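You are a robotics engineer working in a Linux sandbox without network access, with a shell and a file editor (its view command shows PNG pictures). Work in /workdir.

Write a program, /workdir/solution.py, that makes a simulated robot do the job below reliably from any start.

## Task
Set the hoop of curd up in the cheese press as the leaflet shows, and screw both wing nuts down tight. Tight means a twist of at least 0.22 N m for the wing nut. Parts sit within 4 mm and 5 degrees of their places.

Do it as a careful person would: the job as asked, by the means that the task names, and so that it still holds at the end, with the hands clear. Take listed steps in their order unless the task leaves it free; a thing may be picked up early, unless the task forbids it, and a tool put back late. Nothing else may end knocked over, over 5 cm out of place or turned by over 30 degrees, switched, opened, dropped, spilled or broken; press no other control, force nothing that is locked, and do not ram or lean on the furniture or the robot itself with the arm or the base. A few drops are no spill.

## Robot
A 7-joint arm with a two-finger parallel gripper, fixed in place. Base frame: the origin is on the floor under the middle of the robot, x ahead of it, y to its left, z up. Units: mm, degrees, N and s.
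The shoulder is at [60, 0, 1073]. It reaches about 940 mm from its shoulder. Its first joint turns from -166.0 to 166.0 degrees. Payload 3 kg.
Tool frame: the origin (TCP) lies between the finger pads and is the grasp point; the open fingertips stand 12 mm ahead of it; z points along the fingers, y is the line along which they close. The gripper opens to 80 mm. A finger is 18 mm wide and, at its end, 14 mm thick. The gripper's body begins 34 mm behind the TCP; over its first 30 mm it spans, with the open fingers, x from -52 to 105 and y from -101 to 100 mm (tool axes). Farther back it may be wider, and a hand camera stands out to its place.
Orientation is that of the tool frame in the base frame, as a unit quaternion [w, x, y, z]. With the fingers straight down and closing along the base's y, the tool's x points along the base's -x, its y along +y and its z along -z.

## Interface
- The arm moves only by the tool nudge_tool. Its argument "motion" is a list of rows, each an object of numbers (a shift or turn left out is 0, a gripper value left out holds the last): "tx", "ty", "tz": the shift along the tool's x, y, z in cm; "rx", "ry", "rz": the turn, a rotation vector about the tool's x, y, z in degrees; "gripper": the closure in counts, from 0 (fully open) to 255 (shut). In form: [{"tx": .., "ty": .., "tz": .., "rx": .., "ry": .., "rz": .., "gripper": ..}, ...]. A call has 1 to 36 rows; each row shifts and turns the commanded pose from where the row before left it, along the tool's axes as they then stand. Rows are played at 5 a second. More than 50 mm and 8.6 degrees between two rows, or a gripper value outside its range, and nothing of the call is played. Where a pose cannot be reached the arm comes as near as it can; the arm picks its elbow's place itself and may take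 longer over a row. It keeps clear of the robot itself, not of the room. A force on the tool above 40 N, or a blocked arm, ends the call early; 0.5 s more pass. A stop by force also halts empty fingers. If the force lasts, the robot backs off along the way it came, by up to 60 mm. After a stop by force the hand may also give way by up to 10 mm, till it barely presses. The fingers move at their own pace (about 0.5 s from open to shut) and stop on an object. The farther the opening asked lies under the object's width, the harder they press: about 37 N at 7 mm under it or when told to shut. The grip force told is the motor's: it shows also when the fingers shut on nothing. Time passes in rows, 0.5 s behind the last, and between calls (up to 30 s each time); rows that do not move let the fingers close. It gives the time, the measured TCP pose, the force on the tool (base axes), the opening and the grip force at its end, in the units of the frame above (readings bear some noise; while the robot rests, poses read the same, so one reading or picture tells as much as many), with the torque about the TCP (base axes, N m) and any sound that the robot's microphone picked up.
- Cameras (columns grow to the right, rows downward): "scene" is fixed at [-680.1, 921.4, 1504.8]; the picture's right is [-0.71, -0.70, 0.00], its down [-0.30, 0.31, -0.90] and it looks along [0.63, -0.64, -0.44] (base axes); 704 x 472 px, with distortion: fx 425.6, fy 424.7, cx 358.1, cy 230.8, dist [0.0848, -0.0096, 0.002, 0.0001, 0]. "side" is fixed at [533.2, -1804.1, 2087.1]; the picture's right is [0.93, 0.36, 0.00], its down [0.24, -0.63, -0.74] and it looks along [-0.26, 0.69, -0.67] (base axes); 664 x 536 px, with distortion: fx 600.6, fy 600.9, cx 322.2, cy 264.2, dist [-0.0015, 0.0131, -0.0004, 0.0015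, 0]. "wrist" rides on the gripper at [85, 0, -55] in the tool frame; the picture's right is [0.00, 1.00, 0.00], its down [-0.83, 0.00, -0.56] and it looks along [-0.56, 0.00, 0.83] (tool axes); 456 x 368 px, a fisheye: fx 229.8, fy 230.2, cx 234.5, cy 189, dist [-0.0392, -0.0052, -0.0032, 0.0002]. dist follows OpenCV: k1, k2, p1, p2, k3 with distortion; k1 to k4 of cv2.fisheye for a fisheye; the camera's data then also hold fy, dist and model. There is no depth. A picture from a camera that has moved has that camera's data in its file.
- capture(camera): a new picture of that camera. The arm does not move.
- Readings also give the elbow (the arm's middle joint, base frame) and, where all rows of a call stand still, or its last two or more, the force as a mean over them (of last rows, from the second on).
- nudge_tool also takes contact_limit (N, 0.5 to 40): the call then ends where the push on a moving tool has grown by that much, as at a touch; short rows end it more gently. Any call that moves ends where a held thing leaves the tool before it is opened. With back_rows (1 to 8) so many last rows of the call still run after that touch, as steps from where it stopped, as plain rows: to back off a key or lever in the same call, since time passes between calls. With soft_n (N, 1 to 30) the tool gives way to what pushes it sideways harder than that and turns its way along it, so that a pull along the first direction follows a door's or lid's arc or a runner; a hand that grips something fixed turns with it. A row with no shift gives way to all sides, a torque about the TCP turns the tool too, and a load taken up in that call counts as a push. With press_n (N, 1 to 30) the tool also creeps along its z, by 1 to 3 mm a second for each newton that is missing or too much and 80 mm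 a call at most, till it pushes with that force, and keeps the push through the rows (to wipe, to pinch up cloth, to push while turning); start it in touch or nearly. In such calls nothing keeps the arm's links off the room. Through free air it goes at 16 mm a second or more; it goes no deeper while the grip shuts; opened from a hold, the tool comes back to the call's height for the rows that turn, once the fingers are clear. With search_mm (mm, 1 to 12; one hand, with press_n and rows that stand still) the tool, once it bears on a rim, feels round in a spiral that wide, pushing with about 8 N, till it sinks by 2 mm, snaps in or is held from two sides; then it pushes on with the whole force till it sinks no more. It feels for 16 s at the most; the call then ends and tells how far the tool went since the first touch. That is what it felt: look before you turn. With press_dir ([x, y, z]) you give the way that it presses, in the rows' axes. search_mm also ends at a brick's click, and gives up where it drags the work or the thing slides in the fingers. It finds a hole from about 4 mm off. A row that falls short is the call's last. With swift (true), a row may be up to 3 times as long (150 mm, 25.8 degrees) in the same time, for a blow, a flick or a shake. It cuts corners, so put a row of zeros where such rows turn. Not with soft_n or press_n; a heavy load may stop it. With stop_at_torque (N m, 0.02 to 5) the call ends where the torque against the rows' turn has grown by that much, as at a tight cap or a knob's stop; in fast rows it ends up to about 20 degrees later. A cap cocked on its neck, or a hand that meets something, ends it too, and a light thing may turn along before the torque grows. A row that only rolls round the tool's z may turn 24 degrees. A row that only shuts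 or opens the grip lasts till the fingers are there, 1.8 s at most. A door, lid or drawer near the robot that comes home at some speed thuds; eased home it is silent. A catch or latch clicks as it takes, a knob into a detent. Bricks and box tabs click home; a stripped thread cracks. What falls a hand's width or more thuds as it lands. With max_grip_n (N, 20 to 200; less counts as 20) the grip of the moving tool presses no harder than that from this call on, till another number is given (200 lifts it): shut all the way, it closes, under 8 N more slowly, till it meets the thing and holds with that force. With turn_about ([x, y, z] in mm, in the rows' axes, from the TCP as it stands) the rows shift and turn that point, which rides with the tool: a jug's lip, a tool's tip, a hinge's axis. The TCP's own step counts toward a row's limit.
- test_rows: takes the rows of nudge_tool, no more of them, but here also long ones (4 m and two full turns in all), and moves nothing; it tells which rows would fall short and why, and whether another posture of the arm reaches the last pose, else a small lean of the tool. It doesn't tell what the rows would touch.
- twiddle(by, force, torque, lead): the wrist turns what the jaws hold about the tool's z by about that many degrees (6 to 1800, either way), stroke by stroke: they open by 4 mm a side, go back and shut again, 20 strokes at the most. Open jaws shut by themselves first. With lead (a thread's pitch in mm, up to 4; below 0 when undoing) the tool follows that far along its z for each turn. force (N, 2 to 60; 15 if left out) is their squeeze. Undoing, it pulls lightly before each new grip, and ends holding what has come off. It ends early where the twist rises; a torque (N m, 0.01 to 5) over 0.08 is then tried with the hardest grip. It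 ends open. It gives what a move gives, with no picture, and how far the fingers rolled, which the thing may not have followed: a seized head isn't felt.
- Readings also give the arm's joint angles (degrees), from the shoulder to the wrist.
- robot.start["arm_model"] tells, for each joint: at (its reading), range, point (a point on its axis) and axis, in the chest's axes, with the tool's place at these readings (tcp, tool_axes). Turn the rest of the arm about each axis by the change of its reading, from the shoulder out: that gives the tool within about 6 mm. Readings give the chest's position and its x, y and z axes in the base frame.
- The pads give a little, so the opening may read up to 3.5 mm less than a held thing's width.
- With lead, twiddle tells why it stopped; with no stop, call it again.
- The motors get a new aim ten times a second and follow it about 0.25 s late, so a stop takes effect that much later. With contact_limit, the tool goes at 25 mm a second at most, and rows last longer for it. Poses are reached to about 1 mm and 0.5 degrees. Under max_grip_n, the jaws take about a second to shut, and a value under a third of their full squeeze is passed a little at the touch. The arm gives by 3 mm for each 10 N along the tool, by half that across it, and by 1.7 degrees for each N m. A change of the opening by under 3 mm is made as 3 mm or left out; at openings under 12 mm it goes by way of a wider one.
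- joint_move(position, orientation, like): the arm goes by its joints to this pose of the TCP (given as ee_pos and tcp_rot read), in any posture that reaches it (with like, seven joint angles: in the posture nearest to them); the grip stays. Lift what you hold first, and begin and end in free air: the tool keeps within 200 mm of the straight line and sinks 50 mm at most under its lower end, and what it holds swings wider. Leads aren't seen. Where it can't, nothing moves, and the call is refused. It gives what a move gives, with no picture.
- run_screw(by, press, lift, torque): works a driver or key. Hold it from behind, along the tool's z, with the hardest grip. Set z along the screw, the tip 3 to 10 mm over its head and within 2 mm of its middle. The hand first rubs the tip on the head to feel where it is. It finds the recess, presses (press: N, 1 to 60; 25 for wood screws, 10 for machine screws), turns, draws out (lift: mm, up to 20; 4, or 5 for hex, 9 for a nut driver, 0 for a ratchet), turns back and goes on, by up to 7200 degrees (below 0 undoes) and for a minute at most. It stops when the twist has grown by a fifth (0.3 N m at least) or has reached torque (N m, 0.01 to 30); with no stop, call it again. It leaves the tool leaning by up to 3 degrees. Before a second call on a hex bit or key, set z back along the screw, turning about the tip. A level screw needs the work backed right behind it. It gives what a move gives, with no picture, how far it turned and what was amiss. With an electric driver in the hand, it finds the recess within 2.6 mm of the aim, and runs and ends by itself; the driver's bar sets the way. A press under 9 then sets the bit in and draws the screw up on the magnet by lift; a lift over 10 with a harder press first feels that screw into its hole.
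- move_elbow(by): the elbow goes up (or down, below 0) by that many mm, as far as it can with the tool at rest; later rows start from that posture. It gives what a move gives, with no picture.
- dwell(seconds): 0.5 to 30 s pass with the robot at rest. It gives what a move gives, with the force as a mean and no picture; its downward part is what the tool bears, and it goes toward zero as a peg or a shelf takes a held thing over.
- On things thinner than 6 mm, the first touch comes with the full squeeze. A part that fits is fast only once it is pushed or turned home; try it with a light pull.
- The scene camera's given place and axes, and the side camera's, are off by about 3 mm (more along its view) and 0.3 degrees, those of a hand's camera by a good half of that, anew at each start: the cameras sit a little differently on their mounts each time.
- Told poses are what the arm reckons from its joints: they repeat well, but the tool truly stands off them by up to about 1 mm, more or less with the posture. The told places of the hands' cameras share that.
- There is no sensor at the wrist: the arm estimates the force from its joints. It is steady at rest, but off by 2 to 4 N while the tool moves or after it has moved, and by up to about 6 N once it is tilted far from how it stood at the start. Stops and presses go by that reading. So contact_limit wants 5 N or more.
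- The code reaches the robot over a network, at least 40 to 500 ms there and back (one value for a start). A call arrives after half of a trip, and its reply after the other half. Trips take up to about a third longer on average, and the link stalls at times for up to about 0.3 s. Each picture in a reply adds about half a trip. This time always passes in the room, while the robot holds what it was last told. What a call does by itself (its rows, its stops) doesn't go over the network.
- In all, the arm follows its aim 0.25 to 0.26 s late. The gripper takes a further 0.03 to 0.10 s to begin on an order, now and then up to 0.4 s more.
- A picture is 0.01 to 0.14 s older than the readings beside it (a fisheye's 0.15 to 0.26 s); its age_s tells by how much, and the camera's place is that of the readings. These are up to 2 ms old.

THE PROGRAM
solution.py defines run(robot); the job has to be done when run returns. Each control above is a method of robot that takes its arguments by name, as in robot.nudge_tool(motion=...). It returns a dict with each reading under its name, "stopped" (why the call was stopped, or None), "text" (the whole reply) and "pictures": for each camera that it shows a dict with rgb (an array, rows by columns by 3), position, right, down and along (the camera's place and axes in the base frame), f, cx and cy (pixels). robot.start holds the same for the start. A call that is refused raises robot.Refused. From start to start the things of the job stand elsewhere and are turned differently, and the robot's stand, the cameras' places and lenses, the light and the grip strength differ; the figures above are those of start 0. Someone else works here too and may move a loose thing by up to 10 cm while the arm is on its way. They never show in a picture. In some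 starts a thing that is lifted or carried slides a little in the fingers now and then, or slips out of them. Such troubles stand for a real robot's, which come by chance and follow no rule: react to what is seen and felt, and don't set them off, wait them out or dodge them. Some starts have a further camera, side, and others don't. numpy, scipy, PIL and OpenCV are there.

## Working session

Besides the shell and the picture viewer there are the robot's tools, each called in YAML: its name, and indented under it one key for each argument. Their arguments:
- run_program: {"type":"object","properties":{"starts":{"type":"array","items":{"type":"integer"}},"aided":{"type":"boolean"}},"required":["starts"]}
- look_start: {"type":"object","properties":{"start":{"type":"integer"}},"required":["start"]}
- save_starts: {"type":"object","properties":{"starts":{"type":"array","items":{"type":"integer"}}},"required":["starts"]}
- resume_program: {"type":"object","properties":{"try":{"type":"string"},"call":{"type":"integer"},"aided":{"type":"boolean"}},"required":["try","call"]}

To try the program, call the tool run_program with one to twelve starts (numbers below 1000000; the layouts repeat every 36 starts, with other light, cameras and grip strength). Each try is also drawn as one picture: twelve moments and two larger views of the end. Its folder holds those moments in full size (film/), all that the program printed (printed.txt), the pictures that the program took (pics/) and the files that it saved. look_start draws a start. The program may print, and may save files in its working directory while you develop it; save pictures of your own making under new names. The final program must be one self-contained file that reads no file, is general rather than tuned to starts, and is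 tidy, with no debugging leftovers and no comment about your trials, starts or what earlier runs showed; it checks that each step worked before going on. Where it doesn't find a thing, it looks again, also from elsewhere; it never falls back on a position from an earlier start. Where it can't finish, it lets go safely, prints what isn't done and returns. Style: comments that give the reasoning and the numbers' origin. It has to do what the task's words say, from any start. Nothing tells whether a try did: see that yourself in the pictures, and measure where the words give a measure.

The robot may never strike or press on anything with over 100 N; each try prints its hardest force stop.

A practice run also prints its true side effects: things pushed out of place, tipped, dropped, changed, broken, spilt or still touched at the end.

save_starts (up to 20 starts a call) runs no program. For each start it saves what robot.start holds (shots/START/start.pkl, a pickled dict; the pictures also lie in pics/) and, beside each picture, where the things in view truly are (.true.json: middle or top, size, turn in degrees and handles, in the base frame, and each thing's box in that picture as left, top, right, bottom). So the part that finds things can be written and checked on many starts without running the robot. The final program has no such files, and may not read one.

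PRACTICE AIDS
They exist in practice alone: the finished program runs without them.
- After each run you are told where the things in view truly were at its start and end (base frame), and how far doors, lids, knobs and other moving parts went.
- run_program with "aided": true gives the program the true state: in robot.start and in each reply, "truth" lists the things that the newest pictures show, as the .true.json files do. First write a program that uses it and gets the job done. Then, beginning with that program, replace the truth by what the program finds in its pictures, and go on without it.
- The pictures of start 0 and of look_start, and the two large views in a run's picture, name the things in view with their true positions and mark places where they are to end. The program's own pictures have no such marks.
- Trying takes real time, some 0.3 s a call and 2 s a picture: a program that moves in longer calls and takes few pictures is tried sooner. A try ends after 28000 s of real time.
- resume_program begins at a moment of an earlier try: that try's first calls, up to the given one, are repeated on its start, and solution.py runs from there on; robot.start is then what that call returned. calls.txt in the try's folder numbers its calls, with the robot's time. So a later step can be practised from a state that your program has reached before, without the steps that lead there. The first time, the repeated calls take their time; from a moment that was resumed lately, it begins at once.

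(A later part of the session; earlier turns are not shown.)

```bash
cd /workdir; cat src/30_arm.py src/40_room.py
```

```text
# ---------------------------------------------------------------- the arm

OPEN = 80.0


class Trouble(Exception):
    """A step didn't go as meant; the caller looks again and decides."""


def spin(axis, degrees):
    """Rotations about x, y or z (0, 1, 2) for one angle or an array of them."""
    t = np.radians(degrees)
    R = np.zeros(np.shape(t) + (3, 3))
    i, j = (axis + 1) % 3, (axis + 2) % 3
    R[..., axis, axis], R[..., i, i], R[..., j, j], R[..., j, i], R[..., i, j] = 1, np.cos(t), np.cos(t), np.sin(t), -np.sin(t)
    return R


class Chain:
    """The arm's kinematics, to foresee its reach and where its links will be.

    The links' lengths are those of arm_model, written for the arm stretched straight up."""

    UPPER, FORE, HAND = np.array([82.5, 0, 316]), np.array([-82.5, 0, 384]), np.array([-88, 0, 207])

    def __init__(self, start):
        model = start["arm_model"]
        self.shoulder = np.add(start["chest position"], model["point"][0])
        self.range = np.array(model["range"]) + [4, -4]
        # The elbow is straight at 27 degrees, and an arm that has passed that point doesn't come back.
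        self.range[3, 0] = 36

    def forward(self, q):
        """The tool's pose, and a point on each joint's axis and that axis."""
        R, p, points, axes = np.eye(3), self.shoulder, np.empty((7, 3)), np.empty((7, 3))
        for i, link in enumerate((None, None, self.UPPER, self.FORE, None, self.HAND, None)):
            points[i], axes[i] = p, R[:, 2 - i % 2]
            R = R @ spin(2 - i % 2, q[i])
            p = p if link is None else p + R @ link
        return Pose(p, R), points, axes

    def allowed(self, q):
        return np.all((q > self.range[:, 0]) & (q < self.range[:, 1]), axis=-1)

    def postures(self, tool):
        """Elbow-up joint angles for a pose, in closed form for every 6 degrees of the last joint."""
        q7 = np.arange(self.range[6, 0] + 3, self.range[6, 1], 6.0)
        V = tool.R @ spin(2, -q7)
        e = np.einsum("nij,ni->nj", V, self.shoulder - tool.p + V @ self.HAND)    # wrist to shoulder
        a, b = norm(self.UPPER), norm(self.FORE)
        with np.errstate(invalid="ignore"):
            q4 = angle(self.UPPER, self.FORE) + np.degrees(np.arccos(((e ** 2).sum(1) - a * a - b * b) / (2 * a * b)))
            d = -self.FORE - spin(1, -q4) @ self.UPPER      # the same line in the forearm's axes
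            q6 = np.degrees(np.arctan2(e[:, 0], -e[:, 2]) - np.arccos(-d[:, 2] / np.hypot(e[:, 0], e[:, 2])))
        f = np.einsum("nij,nj->ni", spin(1, q6), e)
        q5 = (np.degrees(np.arctan2(d[:, 1], d[:, 0]) - np.arctan2(f[:, 1], f[:, 0])) + 180) % 360 - 180
        U = V @ spin(1, -q6) @ spin(2, -q5) @ spin(1, -q4)
        side = np.sign(-U[:, 2, 0])
        q123 = np.degrees([np.arctan2(side * U[:, 1, 2], side * U[:, 0, 2]), side * np.arccos(np.clip(U[:, 2, 2], -1, 1)),
                           np.arctan2(side * U[:, 2, 1], -side * U[:, 2, 0])])
        q = np.c_[q123.T, q4, q5, q6, q7]
        return q[self.allowed(q) & (np.abs(q[:, 2]) < 75) & (np.abs(q[:, 4]) < 130)]

    def follow(self, q, goal):
        """Joints for a pose near that of q, by least joint motion as the arm itself does; None if out of range."""
        for _ in range(8):
            tool, points, axes = self.forward(q)
            gap = tool.gap_to(goal)
            if np.abs(gap).max() < 0.3:
                return q if self.allowed(q) else None
            jacobian = np.vstack([np.radians(np.cross(axes, tool.p - points).T), axes.T])
            step = jacobian.T @ np.linalg.solve(jacobian @ jacobian.T + 1e-4 * np.eye(6), gap)
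            q = q + step * min(1, 20 / np.abs(step).max())
        return None

    def stretch(self, tool):
        """How near the wrist can be to the shoulder for this pose."""
        line = self.shoulder - (tool.p - self.HAND[2] * tool.axis)
        along = line @ tool.axis
        return np.hypot(along, norm(line - along * tool.axis) + self.HAND[0])

    def reaches(self, tool):
        return self.stretch(tool) < 717     # the span of the arm with the elbow at its limit

    def balls(self, q):
        """Balls that cover the forearm and the wrist, which bulges 130 mm to one side."""
        _, points, axes = self.forward(q)
        wrist, fore, side, roll = points[4], axes[4], axes[5], axes[6]
        head = points[6] - self.HAND[2] * roll
        centres = [wrist, wrist + 40 * side, wrist + 80 * side, wrist + 85 * side - 55 * fore,
                   wrist + 80 * side - 110 * fore, wrist + 55 * side - 165 * fore, wrist - 220 * fore,
                   wrist - 290 * fore, (wrist + head) / 2, head - 30 * roll, head + 15 * roll, head + 55 * roll]
        return np.array(centres), np.array([56, 60, 55, 45, 42, 48, 62, 62, 54, 52, 50, 48])


def between(a, b, way=0, mm=45.0, degrees=8.0, ease=False):
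    """Poses from a to b. The turn is split into one about the vertical and a tilt, so that what
    hangs level stays level; way adds a whole turn to go round the other side."""
    x, y, z, w = Rotation.from_matrix(b.R @ a.R.T).as_quat(canonical=True)
    yaw = 2 * np.degrees(np.arctan2(z, w))
    tilt = rotvec(turn(Z, -yaw) @ b.R @ a.R.T)
    yaw -= 360 * np.sign(yaw) * way
    count = max(1, int(np.ceil(max(norm(b.p - a.p) / mm, np.hypot(yaw, norm(tilt)) / degrees))))
    steps = np.ones(count)
    if ease and count > 1:
        steps = np.r_[0.5, steps[1:], 0.5]
    return [Pose(a.p + s * (b.p - a.p), turn(Z, s * yaw) @ from_rotvec(s * tilt) @ a.R)
            for s in np.cumsum(steps) / steps.sum()]


class Arm:
    """Turns poses into rows and keeps the newest readings."""

    def __init__(self, robot):
        self.robot, self.chain = robot, Chain(robot.start)
        self.read(robot.start)
        self.aim = self.tool    # rows count from the commanded pose, which the arm misses by up to 1 mm

    def read(self, reply):
        w, x, y, z = reply["tcp_rot"]
        self.tool = Pose(reply["ee_pos"], Rotation.from_quat([x, y, z, w]).as_matrix())
        self.q, self.gap = np.array(reply["joint angles"]), reply["finger_gap"]
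        self.force, self.torque = np.array(reply["wrist_force"]), np.array(reply["ft_torque"])
        self.stopped, self.reply = reply["stopped"], reply

    def play(self, poses, **options):
        """Go through the poses. True if nothing stopped the arm."""
        for first in range(0, len(poses), 36):
            rows = []
            for pose in poses[first:first + 36]:
                step = self.aim.inv() @ pose
                rows.append(dict(zip(("tx", "ty", "tz", "rx", "ry", "rz"), np.r_[step.p / 10, rotvec(step.R)].tolist())))
                self.aim = pose
            self.read(self.robot.nudge_tool(motion=rows, **options))
            miss = self.tool.gap_to(self.aim)
            if self.stopped or "press_n" in options or norm(miss[:3]) > 12 or norm(miss[3:]) > 6:
                self.aim = self.tool
                return not self.stopped and "press_n" in options
        return True

    def line(self, goal, mm=20.0, degrees=8.0, **options):
        return self.play(between(self.aim, goal, mm=mm, degrees=degrees, ease=True), **options)

    def travel(self, steps):
        """Carry out a plan of Room.plan."""
        for step in steps:
            if isinstance(step, list):
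                done = self.play(step)
            else:
                goal = self.chain.forward(step)[0]
                x, y, z, w = Rotation.from_matrix(goal.R).as_quat().tolist()
                try:
                    self.read(self.robot.joint_move(position=goal.p.tolist(), orientation=[w, x, y, z], like=step.tolist()))
                except self.robot.Refused as refusal:
                    raise Trouble(f"no change of posture: {refusal}") from None
                done = not self.stopped
                self.aim = goal if done else self.tool
            if not done:
                raise Trouble(f"stopped on the way: {self.stopped or 'out of reach'}")

    def settle(self, goal, mm=0.35, degrees=0.35):
        """The joints stick within about a millimetre of their aim: shift the aim till the reading fits."""
        for _ in range(6):
            miss = self.tool.gap_to(goal)
            if norm(miss[:2]) < mm and abs(miss[2]) < 2 * mm and norm(miss[3:]) < degrees:
                break
            self.line(self.aim.moved(0.8 * miss))

    def jaws(self, gap, **options):
        closure = int(round(255 * (1 - np.clip(gap, 0, OPEN) / OPEN)))
        self.read(self.robot.nudge_tool(motion=[{"gripper": closure}], **options))

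    def rest(self, seconds=0.5):
        self.read(self.robot.dwell(seconds=seconds))


# ---------------------------------------------------------------- keeping clear

CAMERA = Pose((85, 0, -55), turn(Y, -34.2))


def hand_boxes(gap):
    """(frame, low, high, margin) of the boxes that cover the hand, in the tool's axes."""
    boxes = [(Pose(), (-23, -102, -70), (23, 102, -34), 3.0),        # body, slim toward the fingers
             (Pose(), (-33, -104, -150), (33, 104, -70), 4.0),
             (Pose(), (-52, -18, -88), (-20, 18, -45), 3.0),         # the box on its back
             (Pose(), (20, -8, -110), (90, 8, -68), 3.0),            # camera stalk
             (CAMERA, (-15, -16, -30), (15, 16, 1), 4.0)]
    for inner, outer, top, bottom in ((0, 14.5, -5, 12), (4, 21, -15, -5), (9, 26.5, -35, -15)):
        a, b = gap / 2 + inner, gap / 2 + outer
        boxes += [(Pose(), (-9.5, a, top), (9.5, b, bottom), 0.5), (Pose(), (-9.5, -b, top), (9.5, -a, bottom), 0.5)]
    return boxes


class Body:
    """The hand at one opening, with what it holds."""

    def __init__(self, gap, held=None):
        boxes = hand_boxes(gap)
        self.frames = np.array([b[0].R for b in boxes])
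        self.centres = np.array([b[0] @ (np.add(b[1], b[2]) / 2) for b in boxes])
        self.halves = np.array([np.subtract(b[2], b[1]) / 2 for b in boxes])
        self.margins = np.array([b[3] for b in boxes])
        self.corners = np.array([b[0] @ list(itertools.product(*zip(b[1], b[2]))) for b in boxes])
        self.load = None if held is None else held.pose @ held.kind.skin[::3]
        self.low, self.high = self.corners.min((0, 1)) - 25, self.corners.max((0, 1)) + 25


class Room:
    """What the arm has to keep clear of, as a cloud of points over a table and a board."""

    def __init__(self, chain, board, things):
        self.chain, self.to_board, self.top = chain, board.pose.inv(), board.pose.p[2]
        pegs_and_rim = (BOARD.skin[:, 2] > 0) | (BOARD.skin[:, 2] == 0) & (BOARD.normals[:, 2] == 0)
        self.cloud = np.vstack([board.pose @ BOARD.skin[pegs_and_rim], board.pose @ LEAFLET.skin]
                               + [t.pose @ t.kind.skin for t in things])
        self.tree = cKDTree(self.cloud)

    def floor(self, points):
        """Height of the board or the table under the points."""
        q = self.to_board @ points
        return self.top - BOARD_THICK * ((np.abs(q[..., 0]) > 330) | (np.abs(q[..., 1]) > 150))

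    def hand_room(self, tool, body):
        """Least distance from the hand and its load to anything, less each piece's margin; 25 at most."""
        corners = tool @ body.corners
        room = min(25.0, ((corners[..., 2] - self.floor(corners)).min(1) - body.margins).min())
        near = (self.cloud - tool.p) @ tool.R
        near = near[((near > body.low) & (near < body.high)).all(1)]
        if len(near) and room > 0:
            out = np.abs((near - body.centres[:, None]) @ body.frames) - body.halves[:, None]
            distance = np.sqrt((np.maximum(out, 0) ** 2).sum(2)) + np.minimum(out.max(2), 0)
            room = min(room, (distance.min(1) - body.margins).min())
        if body.load is not None and room > 0:
            load = tool @ body.load
            room = min(room, (load[:, 2] - self.floor(load)).min(),
                       self.tree.query(load, distance_upper_bound=30)[0].min() - 3)
        return room

    def arm_room(self, q):
        """As hand_room, for the links. Their place is foreseen to about 8 mm."""
        centres, radii = self.chain.balls(q)
        return (np.minimum(self.tree.query(centres, distance_upper_bound=120)[0], centres[:, 2] - self.top) - radii).min() - 8

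    def trace(self, q, poses):
        """The joints at the end of the poses, or None if one is out of reach or a link would touch."""
        for pose in poses:
            last, q = q, self.chain.follow(q, pose)
            if q is None or np.abs(q - last).max() > 45 or self.arm_room(q) < 0:
                return None
        return q

    def rise(self, pose, z):
        """Corners that lead up to height z, drawing in toward the shoulder if the arm is stretched."""
        up = top = pose + Z * max(0, z - pose.p[2])
        while self.chain.stretch(top) > max(708, self.chain.stretch(pose)):
            top = top + 10 * unit(level(self.chain.shoulder - top.p))
        return [top] if top is up else [pose.toward(up, 0.5), top]

    def routes(self, a, b):
        """Lists of corner poses from a to b, the shortest first: over the top, or round the press's front."""
        def in_front(pose):
            return pose + self.to_board.R[1] * min(0, -130 - (self.to_board @ pose.p)[1])

        ways = [[b]]
        for z in self.top + np.array([90, 130, 180, 240, 270, 310, 360, 420]):
            up, down = self.rise(a, z), self.rise(b, z)[::-1] + [b]
            out, back = in_front(up[-1]), in_front(down[0])
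            via = self.to_board.inv() @ (0, -200, z - self.top)
            ways += [up + middle + down for middle in ([], [out], [back], [out, back], [Pose(via, a.R), Pose(via, b.R)])]
        lengths = [sum(norm(v.p - u.p) + 10 for u, v in zip([a] + way, way)) for way in ways]
        return [ways[i] for i in np.argsort(lengths)]

    def route(self, q, a, b, body, spare=10.0):
        """Poses that lead from a to b with room to spare, and the joints there; or None."""
        at_a, at_b = (min(spare, self.hand_room(end, body) - 0.5) for end in (a, b))
        if at_b < 0:
            return None

        def free(pose):
            need = min(spare, at_a + 0.1 * max(0, norm(pose.p - a.p) - 60), at_b + 0.1 * max(0, norm(pose.p - b.p) - 60))
            return self.chain.reaches(pose) and self.hand_room(pose, body) >= need

        failed = 0
        for corners in self.routes(a, b):
            legs = [(u, v) for u, v in zip([a] + corners, corners) if norm(u.gap_to(v)) > 0.01]
            for way in (0, 1):
                ways = [way * (norm(u.gap_to(v)[3:]) > 20) for u, v in legs]
                if way and not any(ways):
                    continue
                poses = [p for (u, v), w in zip(legs, ways) for p in between(u, v, w, ease=True)]
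                roll = q[6] + sum(rotvec(u.R.T @ v.R)[2] for u, v in zip([a] + poses, poses)) \
                    + heading(b.p - self.chain.shoulder) - heading(a.p - self.chain.shoulder)
                if not self.chain.range[6, 0] - 40 < roll < self.chain.range[6, 1] + 40:
                    continue
                fine = [p for u, v in zip([a] + poses, poses) for p in (u.toward(v, 0.33), u.toward(v, 0.67), v)]
                if all(map(free, fine[::7])) and all(map(free, fine)):
                    end = self.trace(q, poses)
                    if end is not None:
                        return poses, end
                    failed += 1
                    if failed > 14:
                        return None
        return None

    def posture(self, tool):
        """The joint angles that suit a pose best and their cost, or None."""
        limits = self.chain.range
        costs = [(0.06 * abs(q[2]) - 0.4 * min(room, 15) + 0.15 * max(0, 20 - np.minimum(q - limits[:, 0], limits[:, 1] - q).min()), q)
                 for q in self.chain.postures(tool) for room in [self.arm_room(q)] if room > 0]
        return min(costs, key=lambda c: c[0], default=None)

    def hub(self, pose):
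        """An upright pose in free air before the press, 70 mm higher than the rods, turned like pose."""
        x = np.clip((self.to_board @ pose.p)[0], -120, 120)
        return Pose(self.to_board.inv() @ (x, -150, ROD_TOP + 70), swing(pose.axis, -Z) @ pose.R)

    def plan(self, q, start, legs, body):
        """How to get to legs[0] such that the straight moves through the other legs work too.

        Returns a list of steps (lists of poses, or joint angles to swing to), or None. The arm's own
        choice of elbow is tried first; an empty hand may also change its posture at the hub."""
        onward = [p for u, v in zip(legs, legs[1:]) for p in between(u, v, mm=20)]
        direct = self.route(q, start, legs[0], body)
        end = direct and self.trace(direct[1], onward)
        if end is not None and (abs(end[2]) < 45 or body.load is not None):
            return [direct[0]]
        best = self.posture(legs[-1]) if body.load is None else None
        q_there = best and self.trace(best[1], ([legs[0]] + onward)[::-1])
        back = q_there is not None and self.route(q_there, legs[0], self.hub(legs[0]), body)
        out = back and self.route(q, start, self.hub(start), body)
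        if out:
            return [out[0], back[1], back[0][-2::-1] + [legs[0]]]
        return None if end is None else [direct[0]]
```

```bash
cd /workdir; for f in dev/build.py dev/cam.py dev/world.py dev/truth.py dev/fake.py dev/exp1.py dev/meas.py dev/m5.py dev/sheet.py; do echo "#### $f"; cat $f; done
```

```text
#### dev/build.py
import sys,glob,pickle
"""build.py [extra files...] : concatenates src/*.py (+ extras) into solution.py"""
s=''.join(open(f).read() for f in sorted(glob.glob('/workdir/src/*.py')))
for f in sys.argv[1:]:
    t=open(f).read()
    if 'MODEL' in t and 'MODEL=' not in s: s+='\nMODEL='+repr(pickle.load(open('/workdir/shots/0/start.pkl','rb'))['arm_model'])+'\n'
    s+=t
open('/workdir/solution.py','w').write(s)
#### dev/cam.py
import numpy as np, cv2, pickle
def Rz(d):
    a=np.radians(d); return np.array([[np.cos(a),-np.sin(a),0],[np.sin(a),np.cos(a),0],[0,0,1]])
def project(c,P):
    P=np.asarray(P,float); d=P-np.asarray(c['position'])
    x=d@np.asarray(c['right']);y=d@np.asarray(c['down']);z=d@np.asarray(c['along'])
    k=c['dist']
    if c['model']=='fisheye':
        r=np.hypot(x,y)+1e-9; t=np.arctan2(r,z); t2=t*t
        td=t*(1+t2*(k[0]+t2*(k[1]+t2*(k[2]+t2*k[3]))))
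        return np.stack([c['f']*td*x/r+c['cx'],c['fy']*td*y/r+c['cy']],-1)
    x=x/z;y=y/z;r2=x*x+y*y;g=1+r2*(k[0]+r2*(k[1]+r2*k[4]))
    return np.stack([c['f']*(x*g+2*k[2]*x*y+k[3]*(r2+2*x*x))+c['cx'],c['fy']*(y*g+k[2]*(r2+2*y*y)+2*k[3]*x*y)+c['cy']],-1)
def plane(c,O,U,V,w,h,s,interp=cv2.INTER_CUBIC):
    u,v=np.meshgrid(np.arange(int(w*s))/s,np.arange(int(h*s))/s)
    P=np.asarray(O)+u[...,None]*np.asarray(U)+v[...,None]*np.asarray(V)
    m=project(c,P).astype(np.float32)
    return cv2.remap(np.ascontiguousarray(c['rgb'][...,::-1]),m[...,0],m[...,1],interp)
#### dev/world.py
"""True layouts as Things (needs the solution's namespace as S)."""
import json,glob,pickle,numpy as np
from truth import things
NAMES={'press base':'BASE','drip pan':'PAN','drain cup':'CUP','cheese hoop':'HOOP','follower disc':'FOLLOWER','pusher block':'BLOCK','cross bar':'BAR','press spring':'SPRING','brass collar':'COLLAR','wing nut':'NUT'}
def convert(S,t):
    k=getattr(S,NAMES[t['name']]); c=np.array(t['centre'],float); R=S.turn(S.Z,t['yaw'])
    if t['tilt']>60:
        R=R@(S.turn(S.X,90))
    elif t['tilt']>2 and 'handles' in t:
        R=S.turn(np.cross(S.Z,S.level(np.array(t['handles'][0])-c)+1e-3),t['tilt'])@R
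    elif t['tilt']<=2: c[2]=t['foot_top_z'][0]+k.height/2
    return S.Thing(k,S.Pose(c-R@k.middle,R))
def layout(S,s):
    T=things(s%36); parts=[convert(S,t) for t in T if t['name'] in NAMES]
    c=sorted([t.pose.p for t in parts if t.kind is S.COLLAR],key=lambda p:p[0]*.0-p[1]); yaw=-90 if s%36==24 else -45
    board=S.Pose([*((c[0]+c[1])/2)[:2],752],S.turn(S.Z,yaw))@S.Pose((-177.5,35,0))
    for t in parts:     # a follower on the board's edge leans away from the board
        if t.kind is S.FOLLOWER and t.tilt>2:
            q=board.inv()@t.middle; out=np.array([np.sign(q[0])*(abs(q[0])>300),np.sign(q[1])*(abs(q[1])>120),0.])
            m=t.middle; R=S.turn(np.cross(S.Z,board.R@out),t.tilt); t.pose=S.Pose(m-R@t.kind.middle,R)
    return S.Thing(S.BOARD,board),parts
def start(s): return pickle.load(open(f'/workdir/shots/{s}/start.pkl','rb'))
#### dev/truth.py
import json,glob,pickle,numpy as np
def things(s):
    best=[]
    for f in glob.glob(f'/workdir/shots/{s}/pics/*.true.json'):
        for t in json.load(open(f))['things']:
            if not any(b['name']==t['name'] and np.allclose(b['centre'],t['centre'],atol=2) for b in best): best.append(t)
    return best
if __name__=='__main__':
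    for s in range(36):
        T=things(s)
        b=[t for t in T if t['name']=='press base'][0]
        a=np.radians(b['yaw']);R=np.array([[np.cos(a),np.sin(a)],[-np.sin(a),np.cos(a)]])
        d=pickle.load(open(f'/workdir/shots/{s}/start.pkl','rb'))
        print(s,'base',b['centre'],b['yaw'],b['size'],b['foot_top_z'],'ee',d['ee_pos'],'robot in base', (R@(np.array([60,0])-b['centre'][:2])).round(), list(d['pictures']))
        print('    ', '; '.join(f"{t['name'].split()[-1]} {(R@(np.array(t['centre'][:2])-b['centre'][:2])).round().astype(int).tolist()} z{t['foot_top_z'][0]-b['foot_top_z'][0]:.0f} y{(t['yaw']-b['yaw']+180)%360-180:.0f} {[int(x) for x in t['size']] if s<4 else ''}" for t in T if t is not b))
#### dev/fake.py
# kinematic stand-in for the robot, to catch crashes before a real try
import pickle,sys,os
import numpy as np
sys.path.insert(0,'/workdir'); import solution as S
class Fake:
    class Refused(Exception): pass
    def __init__(s,n):
        s.start=pickle.load(open(f'/workdir/shots/{n}/start.pkl','rb')); s.a=S.Arm(s); s.T=s.a.tool; s.q=s.a.q; s.gap=80; s.t=0
    def rep(s):
        x,y,z,w=S.Rotation.from_matrix(s.T.R).as_quat()
        return {'ee_pos':s.T.p,'tcp_rot':[w,x,y,z],'joint angles':s.q,'finger_gap':s.gap,'wrist_force':[0,0,0],'ft_torque':[0,0,0],'stopped':None,'text':'','time_s':round(s.t,1),'grasp_force':0}
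    def nudge_tool(s,motion,**k):
        assert len(motion)<=36
        for r in motion:
            p=np.array([r.get(c,0)*10 for c in('tx','ty','tz')]);v=np.array([r.get(c,0) for c in('rx','ry','rz')]); assert S.norm(p)<=50 and (S.norm(v)<=8.6 or S.norm(v[:2])<1e-6),(p,v)
            s.T=s.T@S.Pose(p,S.from_rotvec(v)); q=s.a.chain.follow(s.q,s.T); assert q is not None; s.q=q; s.t+=.2
            if 'gripper' in r: s.gap=80*(1-r['gripper']/255)
        s.t+=.6
        return s.rep()
    def joint_move(s,position,orientation,like):
        s.q=np.array(like); s.T=s.a.chain.forward(s.q)[0]; return s.rep()
    def dwell(s,seconds): return s.rep()
    def capture(s,camera): return {}
os.makedirs('/tmp/f',exist_ok=True); os.chdir('/tmp/f'); S.run(Fake(int(sys.argv[1])))
#### dev/exp1.py


import pickle,time
def run(robot):
    if 'arm_model' not in robot.start: robot.start['arm_model']=MODEL
    arm=Arm(robot); DOWN=np.diag([-1.,1,-1])
    def th(k,x,y,z=752,a=0): return Thing(k,Pose((x,y,z),turn(Z,a)))
    base=th(BASE,449.03,484.8,a=-45); board=Thing(BOARD,base.pose@Pose((0,-40,0)))
    pan=th(PAN,346.06,637.3);cup=th(CUP,226.6,503.7);hoop=th(HOOP,186.07,650.9);foll=th(FOLLOWER,674.95,322.1);block=th(BLOCK,647.05,226.1)
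    bar=th(BAR,378.13,357.1,a=-45);s1=th(SPRING,565,251);s2=th(SPRING,593,468);c1=th(COLLAR,541,287,764);c2=th(COLLAR,502,325,764);n1=th(NUT,624,147,740,88);n2=th(NUT,767,290,740,159)
    things=[base,pan,cup,hoop,foll,block,bar,s1,s2,c1,c2,n1,n2]; count=[0]
    def log(s): print(f"{s}: t{arm.reply['time_s']} p{(base.pose.inv()@arm.tool.p).round(1)} gap{arm.gap} g{arm.reply['grasp_force']} F{arm.force} T{arm.torque} stop={arm.stopped}", [l for l in arm.reply['text'].split('\n') if 'sound' in l or 'heard' in l])
    def snap(n):
        arm.rest(); r=robot.capture(camera='wrist'); pickle.dump(dict(r,ee=arm.tool.p,R=arm.tool.R,gap=arm.gap),open(f'{n}.pkl','wb'))
    def go(cands,gap,held=None,up=60,drop=None,skip=None):
        room=Room(arm.chain,board,[t for t in things if t is not skip]); t0=time.time()
        cands=[(c+norm(arm.tool.gap_to(g)[3:])*.03-min(room.hand_room(g,Body(gap)),8),g) for c,g in cands if arm.chain.reaches(g) and all(room.hand_room(g+Z*h,Body(gap))>0 for h in np.linspace(0,up,6))]
        for c,g in sorted(cands,key=lambda x:x[0])[:30]:
            r=room.posture(g) and room.plan(arm.q,arm.aim,[g+Z*up,g],Body(gap,held))
            if r:
                t0=time.time()-t0; arm.travel(r); print('plan',round(t0,1),'s',len(cands),[len(x) for x in r],arm.q.round(),r[1].round() if len(r)>1 else ''); return g
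        raise Trouble(f'no plan {len(cands)}')
    def move(t,name,grasp,gap,goal,up,azs=range(0,360,15),pazs=range(0,360,15),pitches=(0,),release=None,lift=50,flip=False,roll=0):
        arm.jaws(gap)
        g=go([(abs(p)*.3,t.pose@Pose(R=turn(Z,a))@Pose(grasp,turn(X,roll)@turn(Z,180*flip)@DOWN@turn(Y,p))) for a in azs for p in pitches],gap)
        snap(name+'_pre'); arm.line(g+Z*4,contact_limit=8); arm.settle(g); log(name+' at grasp')
        arm.jaws(0); log('closed'); snap(name+'_grip'); inh=Thing(t.kind,g.inv()@t.pose)
        arm.line(g+Z*lift); log('lifted')
        if goal is None: return inh
        g=go([(0,base.pose@Pose(goal,turn(Z,a))@inh.pose.inv()) for a in pazs],release or gap,inh,up=up,skip=t)
        arm.settle(g+Z*up); snap(name+'_over'); log('over')
        ok=arm.line(g+Z*-8,mm=2,contact_limit=6); log('touch'); print('   seat z',(base.pose.inv()@arm.tool@inh.pose).p.round(1)); snap(name+'_seat')
        t.pose=arm.tool@inh.pose
        if abs((base.pose.inv()@t.pose).p[2]-goal[2])>9:
            arm.play([arm.aim]*2,press_n=6,search_mm=4); log('search'); print(arm.reply['text'][:400])
            ok=arm.line(arm.aim+Z*(g.p[2]-6-arm.aim.p[2]),mm=3,contact_limit=6); log('touch2'); t.pose=arm.tool@inh.pose;print('   seat z',(base.pose.inv()@t.pose).p.round(1))
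        if t.kind is NUT: return inh
        t.pose=Pose(base.pose@np.r_[goal[:2],goal[2]],t.pose.R)
        arm.jaws(release or gap); log('open'); arm.line(arm.aim+arm.aim.axis*-14); arm.line(arm.aim+Z*36); snap(name+'_after'); log('up')
    move(pan,'pan',(0,56.2,19),18,(0,0,DECK),25,pitches=(0,-10,10),release=14,roll=-12)
    move(cup,'cup',(0,47.3,31),24,(0,0,DECK+2.5),28,release=14)
    move(hoop,'hoop',(0,43.2,84),24,(0,0,DECK+5),36,release=14)
    move(foll,'foll',(0,0,33),44,(0,0,DECK+58),48,release=32)
    move(block,'block',(0,0,30),62,(0,0,DECK+98),12,release=54)
    move(bar,'bar',(38,0,15.5),44,(0,0,DECK+134),72,azs=(0,),pazs=(0,180),flip=True,release=40)
    move(s1,'s1',(0,0,24),36,(ROD_X,0,DECK+152),53,release=28)
    move(s2,'s2',(0,0,24),30,(-ROD_X,0,DECK+152),53,release=28,pitches=(0,10,-10,15,20,25,-20,30),azs=range(0,360,7))
    move(c1,'c1',(0,0,10),44,(ROD_X,0,DECK+182),24,release=34)
    move(c2,'c2',(0,0,10),44,(-ROD_X,0,DECK+182),24,release=34)
    snap('end')
    move(n1,'n1',(0,0,14.5),36,(ROD_X,0,ROD_TOP),12,azs=(0,180),pazs=range(0,360,15),release=36)
#### dev/meas.py
import sys,pickle; sys.path.insert(0,'/workdir/dev')
exec(open('/workdir/src/10_geometry.py').read())
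from scipy.optimize import least_squares
class V:
    def __init__(s,f):
        d=pickle.load(open(f,'rb')); c=d['pictures']['wrist']; s.c=c; s.name=f
        s.tool=Pose(d['ee'],d['R']); s.cam=Pose(c['position'],Rotation.from_matrix(np.array([c['right'],c['down'],c['along']]).T).as_matrix())
        s.img=cv2.GaussianBlur(c['rgb'].astype(np.float32),(0,0),0.6)
    def eye(s,he): return s.cam@Pose(he[:3],from_rotvec(he[3:]))
    def proj(s,P,he):
        q=s.eye(he).inv()@P; c=s.c;k=c['dist']
        r=np.hypot(q[:,0],q[:,1])+1e-9;t=np.arctan2(r,q[:,2]);t2=t*t
        td=t*(1+t2*(k[0]+t2*(k[1]+t2*(k[2]+t2*k[3]))))
        return np.c_[c['f']*td*q[:,0]/r+c['cx'],c['fy']*td*q[:,1]/r+c['cy']]
def edges(solids,eye,step=2):
    E=[s.edges(eye,step) for s in solids]
    return [np.vstack(c) for c in zip(*E)]
def visible(v,solids,pose,he,step=2):
    e=pose.inv()@v.eye(he).p
    P,T,L=edges(solids,e,step); ok=np.ones(len(P),bool)
    for s in solids: ok&=~s.hides(e,L)
    uv=v.proj(pose@P,he)
    ok&=(np.hypot(uv[:,0]-234,uv[:,1]-189)<225)&(uv[:,1]>4)&(uv[:,1]<325)&(uv[:,0]>4)&(uv[:,0]<451)
    ok&=~((uv[:,1]>240)&(abs(uv[:,0]-234)>70))
    return P,T,ok
def draw(v,items,he,zoom=5,half=60,step=2):
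    pts=[]
    for solids,pose in items:
        P,T,ok=visible(v,solids,pose,he,step); pts.append(v.proj(pose@P[ok],he))
    pts=np.vstack(pts)
    c=((pts.min(0)+pts.max(0))/2).astype(int); h=int(max(np.ptp(pts,axis=0))/2+8); z=440/(2*h)
    M=np.array([[z,0,-(c[0]-h)*z],[0,z,-(c[1]-h)*z]])
    im=cv2.warpAffine(np.ascontiguousarray(v.c['rgb'][...,::-1]),M,(440,440),flags=cv2.INTER_CUBIC)
    for u in pts@M[:,:2].T+M[:,2]: cv2.circle(im,(int(u[0]*8),int(u[1]*8)),8,(0,255,0),-1,cv2.LINE_AA,3)
    return im
def sheet(ims,name,w=4):
    while len(ims)%w: ims.append(ims[0]*0)
    cv2.imwrite(f'/workdir/view/{name}.png',np.vstack([np.hstack(ims[i:i+w]) for i in range(0,len(ims),w)]))
def solve(model,par,free,pairs,ranges=(6,4,3,2,1.5,1.5),prior={}):
    """model(par)-> {name:(solids,pose)}; pairs [(view,name)]"""
    par={k:v+np.random.uniform(-.05,.05) for k,v in par.items()}; hek=['h0','h1','h2','h3','h4','h5']; p0=dict(par)
    for rg in ranges:
        M=model(par); he=np.array([par[k] for k in hek]); rows=[]
        for v,n in pairs:
            P,T,ok=visible(v,*M[n],he); pose=M[n][1]
            if ok.sum()<3: continue
            P=P[ok];uv=v.proj(pose@P,he);t=unit(v.proj(pose@(P+T[ok]*.1),he)-uv);nn=t[:,::-1]*[1,-1]
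            s=np.arange(-rg-1,rg+1.01,.25); m=(uv[:,None]+s[None,:,None]*nn[:,None]).astype(np.float32)
            pr=cv2.remap(v.img,m[...,0],m[...,1],cv2.INTER_CUBIC); g=np.linalg.norm(pr[:,4:]-pr[:,:-4],axis=2); s=s[2:-2]
            pk=np.zeros_like(g); pk[:,1:-1]=g[:,1:-1]*((g[:,1:-1]>=g[:,2:])&(g[:,1:-1]>g[:,:-2]))
            j=(np.sqrt(pk)*np.exp(-(s/rg)**2)).argmax(1); w=np.clip((pk[np.arange(len(j)),j]-5)/20,0,1)
            rows.append((v,n,ok,uv,nn,s[j],w,P))
        def res(q,he):
            M2=model(q); out=[]
            for v,n,ok,uv,nn,d,w,P0 in rows:
                e=M[n][1].inv()@v.eye(he).p
                P=edges(M2[n][0],e)[0]
                P=P[ok] if len(P)==len(ok) else None
                if P is None: return None
                out.append(((v.proj(M2[n][1]@P,he)-uv)*nn).sum(1))
            return np.concatenate(out)
        d=np.concatenate([r[5] for r in rows]);w=np.concatenate([r[6] for r in rows]);J=[];r0=res(par,he)
        for k in free:
            for e in (.002,-.002):
                q=dict(par);q[k]+=e;r=res(q,np.array([q[k] for k in hek]))
                if r is not None: J.append((r-r0)/e);break
        J=np.array(J).T;x=np.zeros(len(free)); L=np.array([1/prior.get(k,3.)**2 for k in free])
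        for it in range(8):
            ww=w/(1+((d-J@x)/(rg/3))**2)**2*.3
            H=J.T@(J*ww[:,None])+np.diag(L); x=np.linalg.solve(H,J.T@(ww*d)+L*np.array([p0[k]-par[k] for k in free]))
        for k,dx in zip(free,x): par[k]+=dx
    print('rms',np.sqrt(np.average((d-J@x)**2,weights=ww)).round(2),' '.join(f'{k}={par[k]:.2f}' for k in free))
    return par
#### dev/m5.py
import meas
from meas import *
par=pickle.load(open('par0.pkl','rb')); hk=[f'h{i}' for i in range(6)]
def L(r,ns): return {n:V(f'/workdir/runs/{r}_start0/{n}.pkl') for n in ns.split()}
W=L('008','pan_pre pan_after cup_pre cup_after hoop_pre hoop_after foll_pre foll_after block_pre block_after bar_pre bar_after s1_pre s2_pre c1_pre c2_pre n1_pre s1_after s2_after c1_after c2_after c1_over c2_over s1_over s2_over n1_over')
for n,v in W.items(): v.gap=pickle.load(open(v.name,'rb'))['gap']
FO=[(-1,-4),(-1,12.5),(16,12.5),(17,-3),(28,-20),(28,-35),(12,-35),(12,-20),(9,-4)]
def fsol(gap,o,d): return [Solid((np.array(o)+[gap/2,0])*[s,1],depth=(-d,d),at=Pose(R=np.array([[0,0,1],[1,0,0],[0,1,0]]))) for s in(1,-1)]
def visible(v,solids,pose,he,step=2):
    e=pose.inv()@v.eye(he).p
    P,T,Lf=edges(solids,e,step); ok=np.ones(len(P),bool)
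    for s in solids: ok&=~s.hides(e,Lf)
    if not getattr(solids[0],'finger',0):
        for s in fsol(v.gap,FO,10): ok&=~s.hides(v.tool.inv()@v.eye(he).p,v.tool.inv()@(pose@Lf))
        for s in OCC.get(v.name.split('/')[-1][:-4],[]) if getattr(solids[0],'base',0) else []: ok&=~s.hides(e,Lf)
    else: ok&=(P[:,0]>7)&(P[:,2]>-28)&(abs(P[:,1])>v.gap/2+3)
    uv=v.proj(pose@P,he)
    ok&=(np.hypot(uv[:,0]-234,uv[:,1]-189)<225)&(uv[:,1]>4)&(uv[:,1]<325)&(uv[:,0]>4)&(uv[:,0]<451)
    return P,T,ok
meas.visible=visible
st=[tube(57,0,24,41),tube(49,0,29,57),tube(45,0,34,124),tube(22,0,118,154),box((-100,100),(-15,15),(154,172))]
OCC={n:st[:k] for n,k in dict(pan_after=1,cup_pre=1,cup_after=2,hoop_after=3,foll_after=3,block_after=4,bar_after=5,s1_over=5,s2_over=5).items()}
par.update(fx=8.75,f0=10,f1=15,f2=12.3,f3=-3,f4=27.5,f5=-20,f6=17,f7=19,f8=9,rt=220,rr=4,bw=62,bl=105,bh=23.5,fk=11.7,fr=40.5,br=21.8,sr=9,cr=12,ch=8,fh=13,ft=40,bt=36,bar_w=15,bar_h=18,bar_l=100,c0=48.7,c1=48.7)
par.update(spring2x=593,spring2y=468,spring2a=0)
def model(q):
    S=dict(base=[box((-q['bl'],q['bl']),(-q['bw'],q['bw']),(0,q['bh']))]+[tube(q['rr'],0,31,q['rt'],s*q['rod']) for s in(-1,1)]+[tube(q['pinr'],0,q['bh'],q['bh']+q['pinh'],a*q['pin'],b*q['pin']) for a in(-1,1) for b in(-1,1)],
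     cup=[Solid([(0,0),(q['c0'],0),(q['c1'],28),(q['c1']-q['cw'],28),(q['c0']-q['cw'],q['cf']),(0,q['cf'])])],
     hoop=[Solid([(0,0),(q['hr'],0),(q['hr'],90),(q['hr']-q['hw'],90),(q['hr']-q['hw'],q['hc']),(0,q['hc'])])],
     foll=[Solid([(0,0),(q['fr'],0),(q['fr'],q['fh']),(q['fk'],q['fh']),(q['fk'],q['ft']),(0,q['ft'])])],block=[tube(q['br'],0,0,q['bt'])],
     bar=[box((-q['bar_l'],q['bar_l']),(-q['bar_w'],q['bar_w']),(0,q['bar_h']))]+[tube(q['hole'],0,q['bar_h']-.1,q['bar_h'],s*q['rod']) for s in(-1,1)],spring=[tube(q['sr'],q['si'],0,30)],spring2=[tube(q['sr'],q['si'],0,30)],collar=[tube(q['cr'],q['ci'],12,12+q['ch'])],collar2=[tube(q['cr'],q['ci'],12,12+q['ch'])])
    S['base'][0].base=1
    M={k:(S[k],Pose((q[k+'x'],q[k+'y'],752),turn(Z,q[k+'a']))) for k in S}
    for n in FV:
        f=fsol(W[n].gap,[(q['f0'],q['f3']),(q['f0'],q['f2']),(q['f1'],q['f2']),(q['f1'],q['f3']),(q['f6'],q['f3']-.1),(q['f4'],q['f5']),(q['f4'],-35),(q['f7'],-35),(q['f7'],q['f5']),(q['f8'],q['f3']-.1)],9); f[0].finger=1; M['f'+n]=(f,W[n].tool)
    return M
FV='pan_pre block_pre bar_after c1_pre s1_pre'.split()
pairs=[(W[v],n) for n,vs in dict(base='pan_pre pan_after cup_after hoop_after foll_after block_after bar_after s1_over s2_over bar_pre s2_pre',cup='cup_pre',hoop='hoop_pre',foll='foll_pre',block='block_pre',bar='bar_pre pan_after cup_after hoop_after',spring='s1_pre',spring2='s2_pre cup_after',collar='c1_pre bar_after s1_over',collar2='c2_pre c1_pre bar_after s1_over').items() for v in vs.split()]
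pos='base cup hoop foll block bar spring spring2 collar collar2'.split()
pr={k+c:.3 for k in pos for c in 'xya'}; pr.update(h3=.3,h4=.3,h5=.3,rt=.3,bl=.3,bw=.3,ft=.3,bt=.3,ch=.3,bar_h=.3,bar_l=.3)
par=solve(model,par,hk+[k+c for k in pos for c in 'xy']+'basea bara bh bl bw rt rr rod pin pinr pinh c0 c1 cw cf hr hw hc fr fh fk ft br bt bar_l bar_w bar_h hole sr si cr ci ch'.split(),pairs,ranges=(3,2,1.5,1.5),prior=pr)
par=solve(model,par,'f0 f1 f2 f3 f4 f5 f6 f7 f8'.split(),[(W[n],'f'+n) for n in FV],ranges=(3,2,1.5,1.5))
p2=solve(model,par,'h0 h1 h2'.split(),[(W[n],'f'+n) for n in FV],ranges=(2,1.5,1.5))
pickle.dump(par,open('par1.pkl','wb'))
he=np.array([par[k] for k in hk]);M=model(par)
sheet([draw(W[v],[M[n]],he,step=2) for n,v in [x.split(':') for x in 'base:bar_after base:s1_over base:hoop_after fpan_pre:pan_pre cup:cup_pre hoop:hoop_pre foll:foll_pre block:block_pre spring:s1_pre collar:c1_pre bar:bar_pre fc1_pre:c1_pre'.split()]],'a')
#### dev/sheet.py
import sys,pickle,cv2,numpy as np
"""sheet.py out.png scale cols files... (pkl with pictures, or png)"""
out,sc,cols=sys.argv[1],float(sys.argv[2]),int(sys.argv[3]); ims=[]
for f in sys.argv[4:]:
    if f.endswith('pkl'): im=pickle.load(open(f,'rb'))['pictures']['wrist']['rgb'][...,::-1].copy()
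    else: im=cv2.imread(f)
    im=cv2.resize(im,None,fx=sc,fy=sc,interpolation=cv2.INTER_CUBIC); cv2.putText(im,f.split('/')[-1],(4,14),0,.5,(0,255,255),1); ims.append(im)
h=max(i.shape[0] for i in ims); w=max(i.shape[1] for i in ims)
ims=[cv2.copyMakeBorder(i,0,h-i.shape[0],0,w-i.shape[1],0) for i in ims]
while len(ims)%cols: ims.append(ims[0]*0)
cv2.imwrite(out,np.vstack([np.hstack(ims[i:i+cols]) for i in range(0,len(ims),cols)]))
```

View /workdir/start0/pics/000_scene.png

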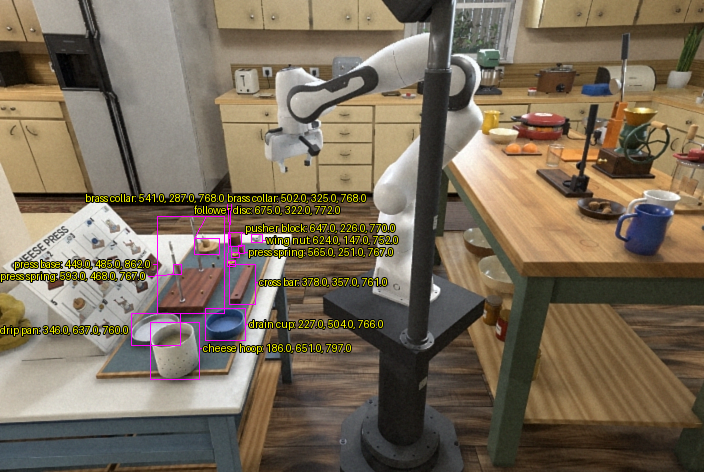

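View /workdir/start0/pics/000_wrist.png

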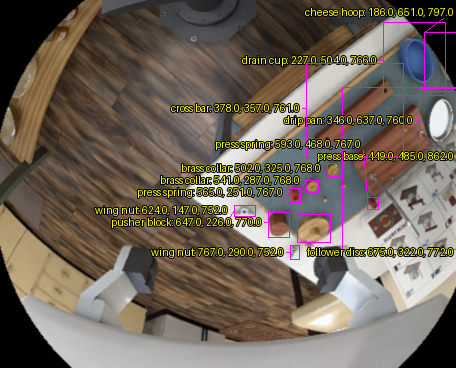

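```bash
cd /workdir; ls runs; ls runs/005_start0 runs/008_start0 runs/012_start0 | head -150; R=runs/008_start0; python3 dev/sheet.py view/a.png 1 4 $R/pan_pre.pkl $R/pan_over.pkl $R/pan_after.pkl $R/cup_over.pkl $R/hoop_over.pkl $R/foll_over.pkl $R/block_over.pkl $R/bar_over.pkl $R/s1_over.pkl $R/c1_over.pkl $R/n1_pre.pkl $R/n1_over.pkl
```

```text
003_start3
004_start3
005_start0
006_start0
007_start0
008_start0
009_start0
010_start0
011_start0
012_start0
runs/005_start0:
bar1.pkl
bar2.pkl
base1.pkl
block1.pkl
block2.pkl
calls.txt
collar1.pkl
cup1.pkl
film
film.png
foll1.pkl
g120.pkl
g180.pkl
g200.pkl
g220.pkl
g240.pkl
g255.pkl
g60.pkl
hand0.pkl
hand1.pkl
hand2.pkl
hand3.pkl
hand4.pkl
hand5.pkl
hand6.pkl
hoop1.pkl
hoop2.pkl
nut1.pkl
nut2.pkl
nut3.pkl
pan1.pkl
pics
printed.txt
rod1.pkl
rod2.pkl
solution.py
spring1.pkl
spring2.pkl

runs/008_start0:
bar_after.pkl
bar_grip.pkl
bar_over.pkl
bar_pre.pkl
bar_seat.pkl
block_after.pkl
block_grip.pkl
block_over.pkl
block_pre.pkl
block_seat.pkl
c1_after.pkl
c1_grip.pkl
c1_over.pkl
c1_pre.pkl
c1_seat.pkl
c2_after.pkl
c2_grip.pkl
c2_over.pkl
c2_pre.pkl
c2_seat.pkl
calls.txt
cup_after.pkl
cup_grip.pkl
cup_over.pkl
cup_pre.pkl
cup_seat.pkl
end.pkl
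film
film.png
foll_after.pkl
foll_grip.pkl
foll_over.pkl
foll_pre.pkl
foll_seat.pkl
hoop_after.pkl
hoop_grip.pkl
hoop_over.pkl
hoop_pre.pkl
hoop_seat.pkl
n1_grip.pkl
n1_over.pkl
n1_pre.pkl
n1_seat.pkl
pan_after.pkl
pan_grip.pkl
pan_over.pkl
pan_pre.pkl
pan_seat.pkl
pics
printed.txt
s1_after.pkl
s1_grip.pkl
s1_over.pkl
s1_pre.pkl
s1_seat.pkl
s2_after.pkl
s2_grip.pkl
s2_over.pkl
s2_pre.pkl
s2_seat.pkl
solution.py

runs/012_start0:
calls.txt
end.pkl
film
film.png
pics
printed.txt
s0_05.pkl
s0_11.pkl
s0_17.pkl
s1_05.pkl
s1_11.pkl
s1_17.pkl
s2_05.pkl
s2_11.pkl
s2_17.pkl
s3_05.pkl
s3_11.pkl
s3_17.pkl
s4_05.pkl
s4_11.pkl
s4_17.pkl
s5_05.pkl
s5_11.pkl
s5_17.pkl
solution.py
```

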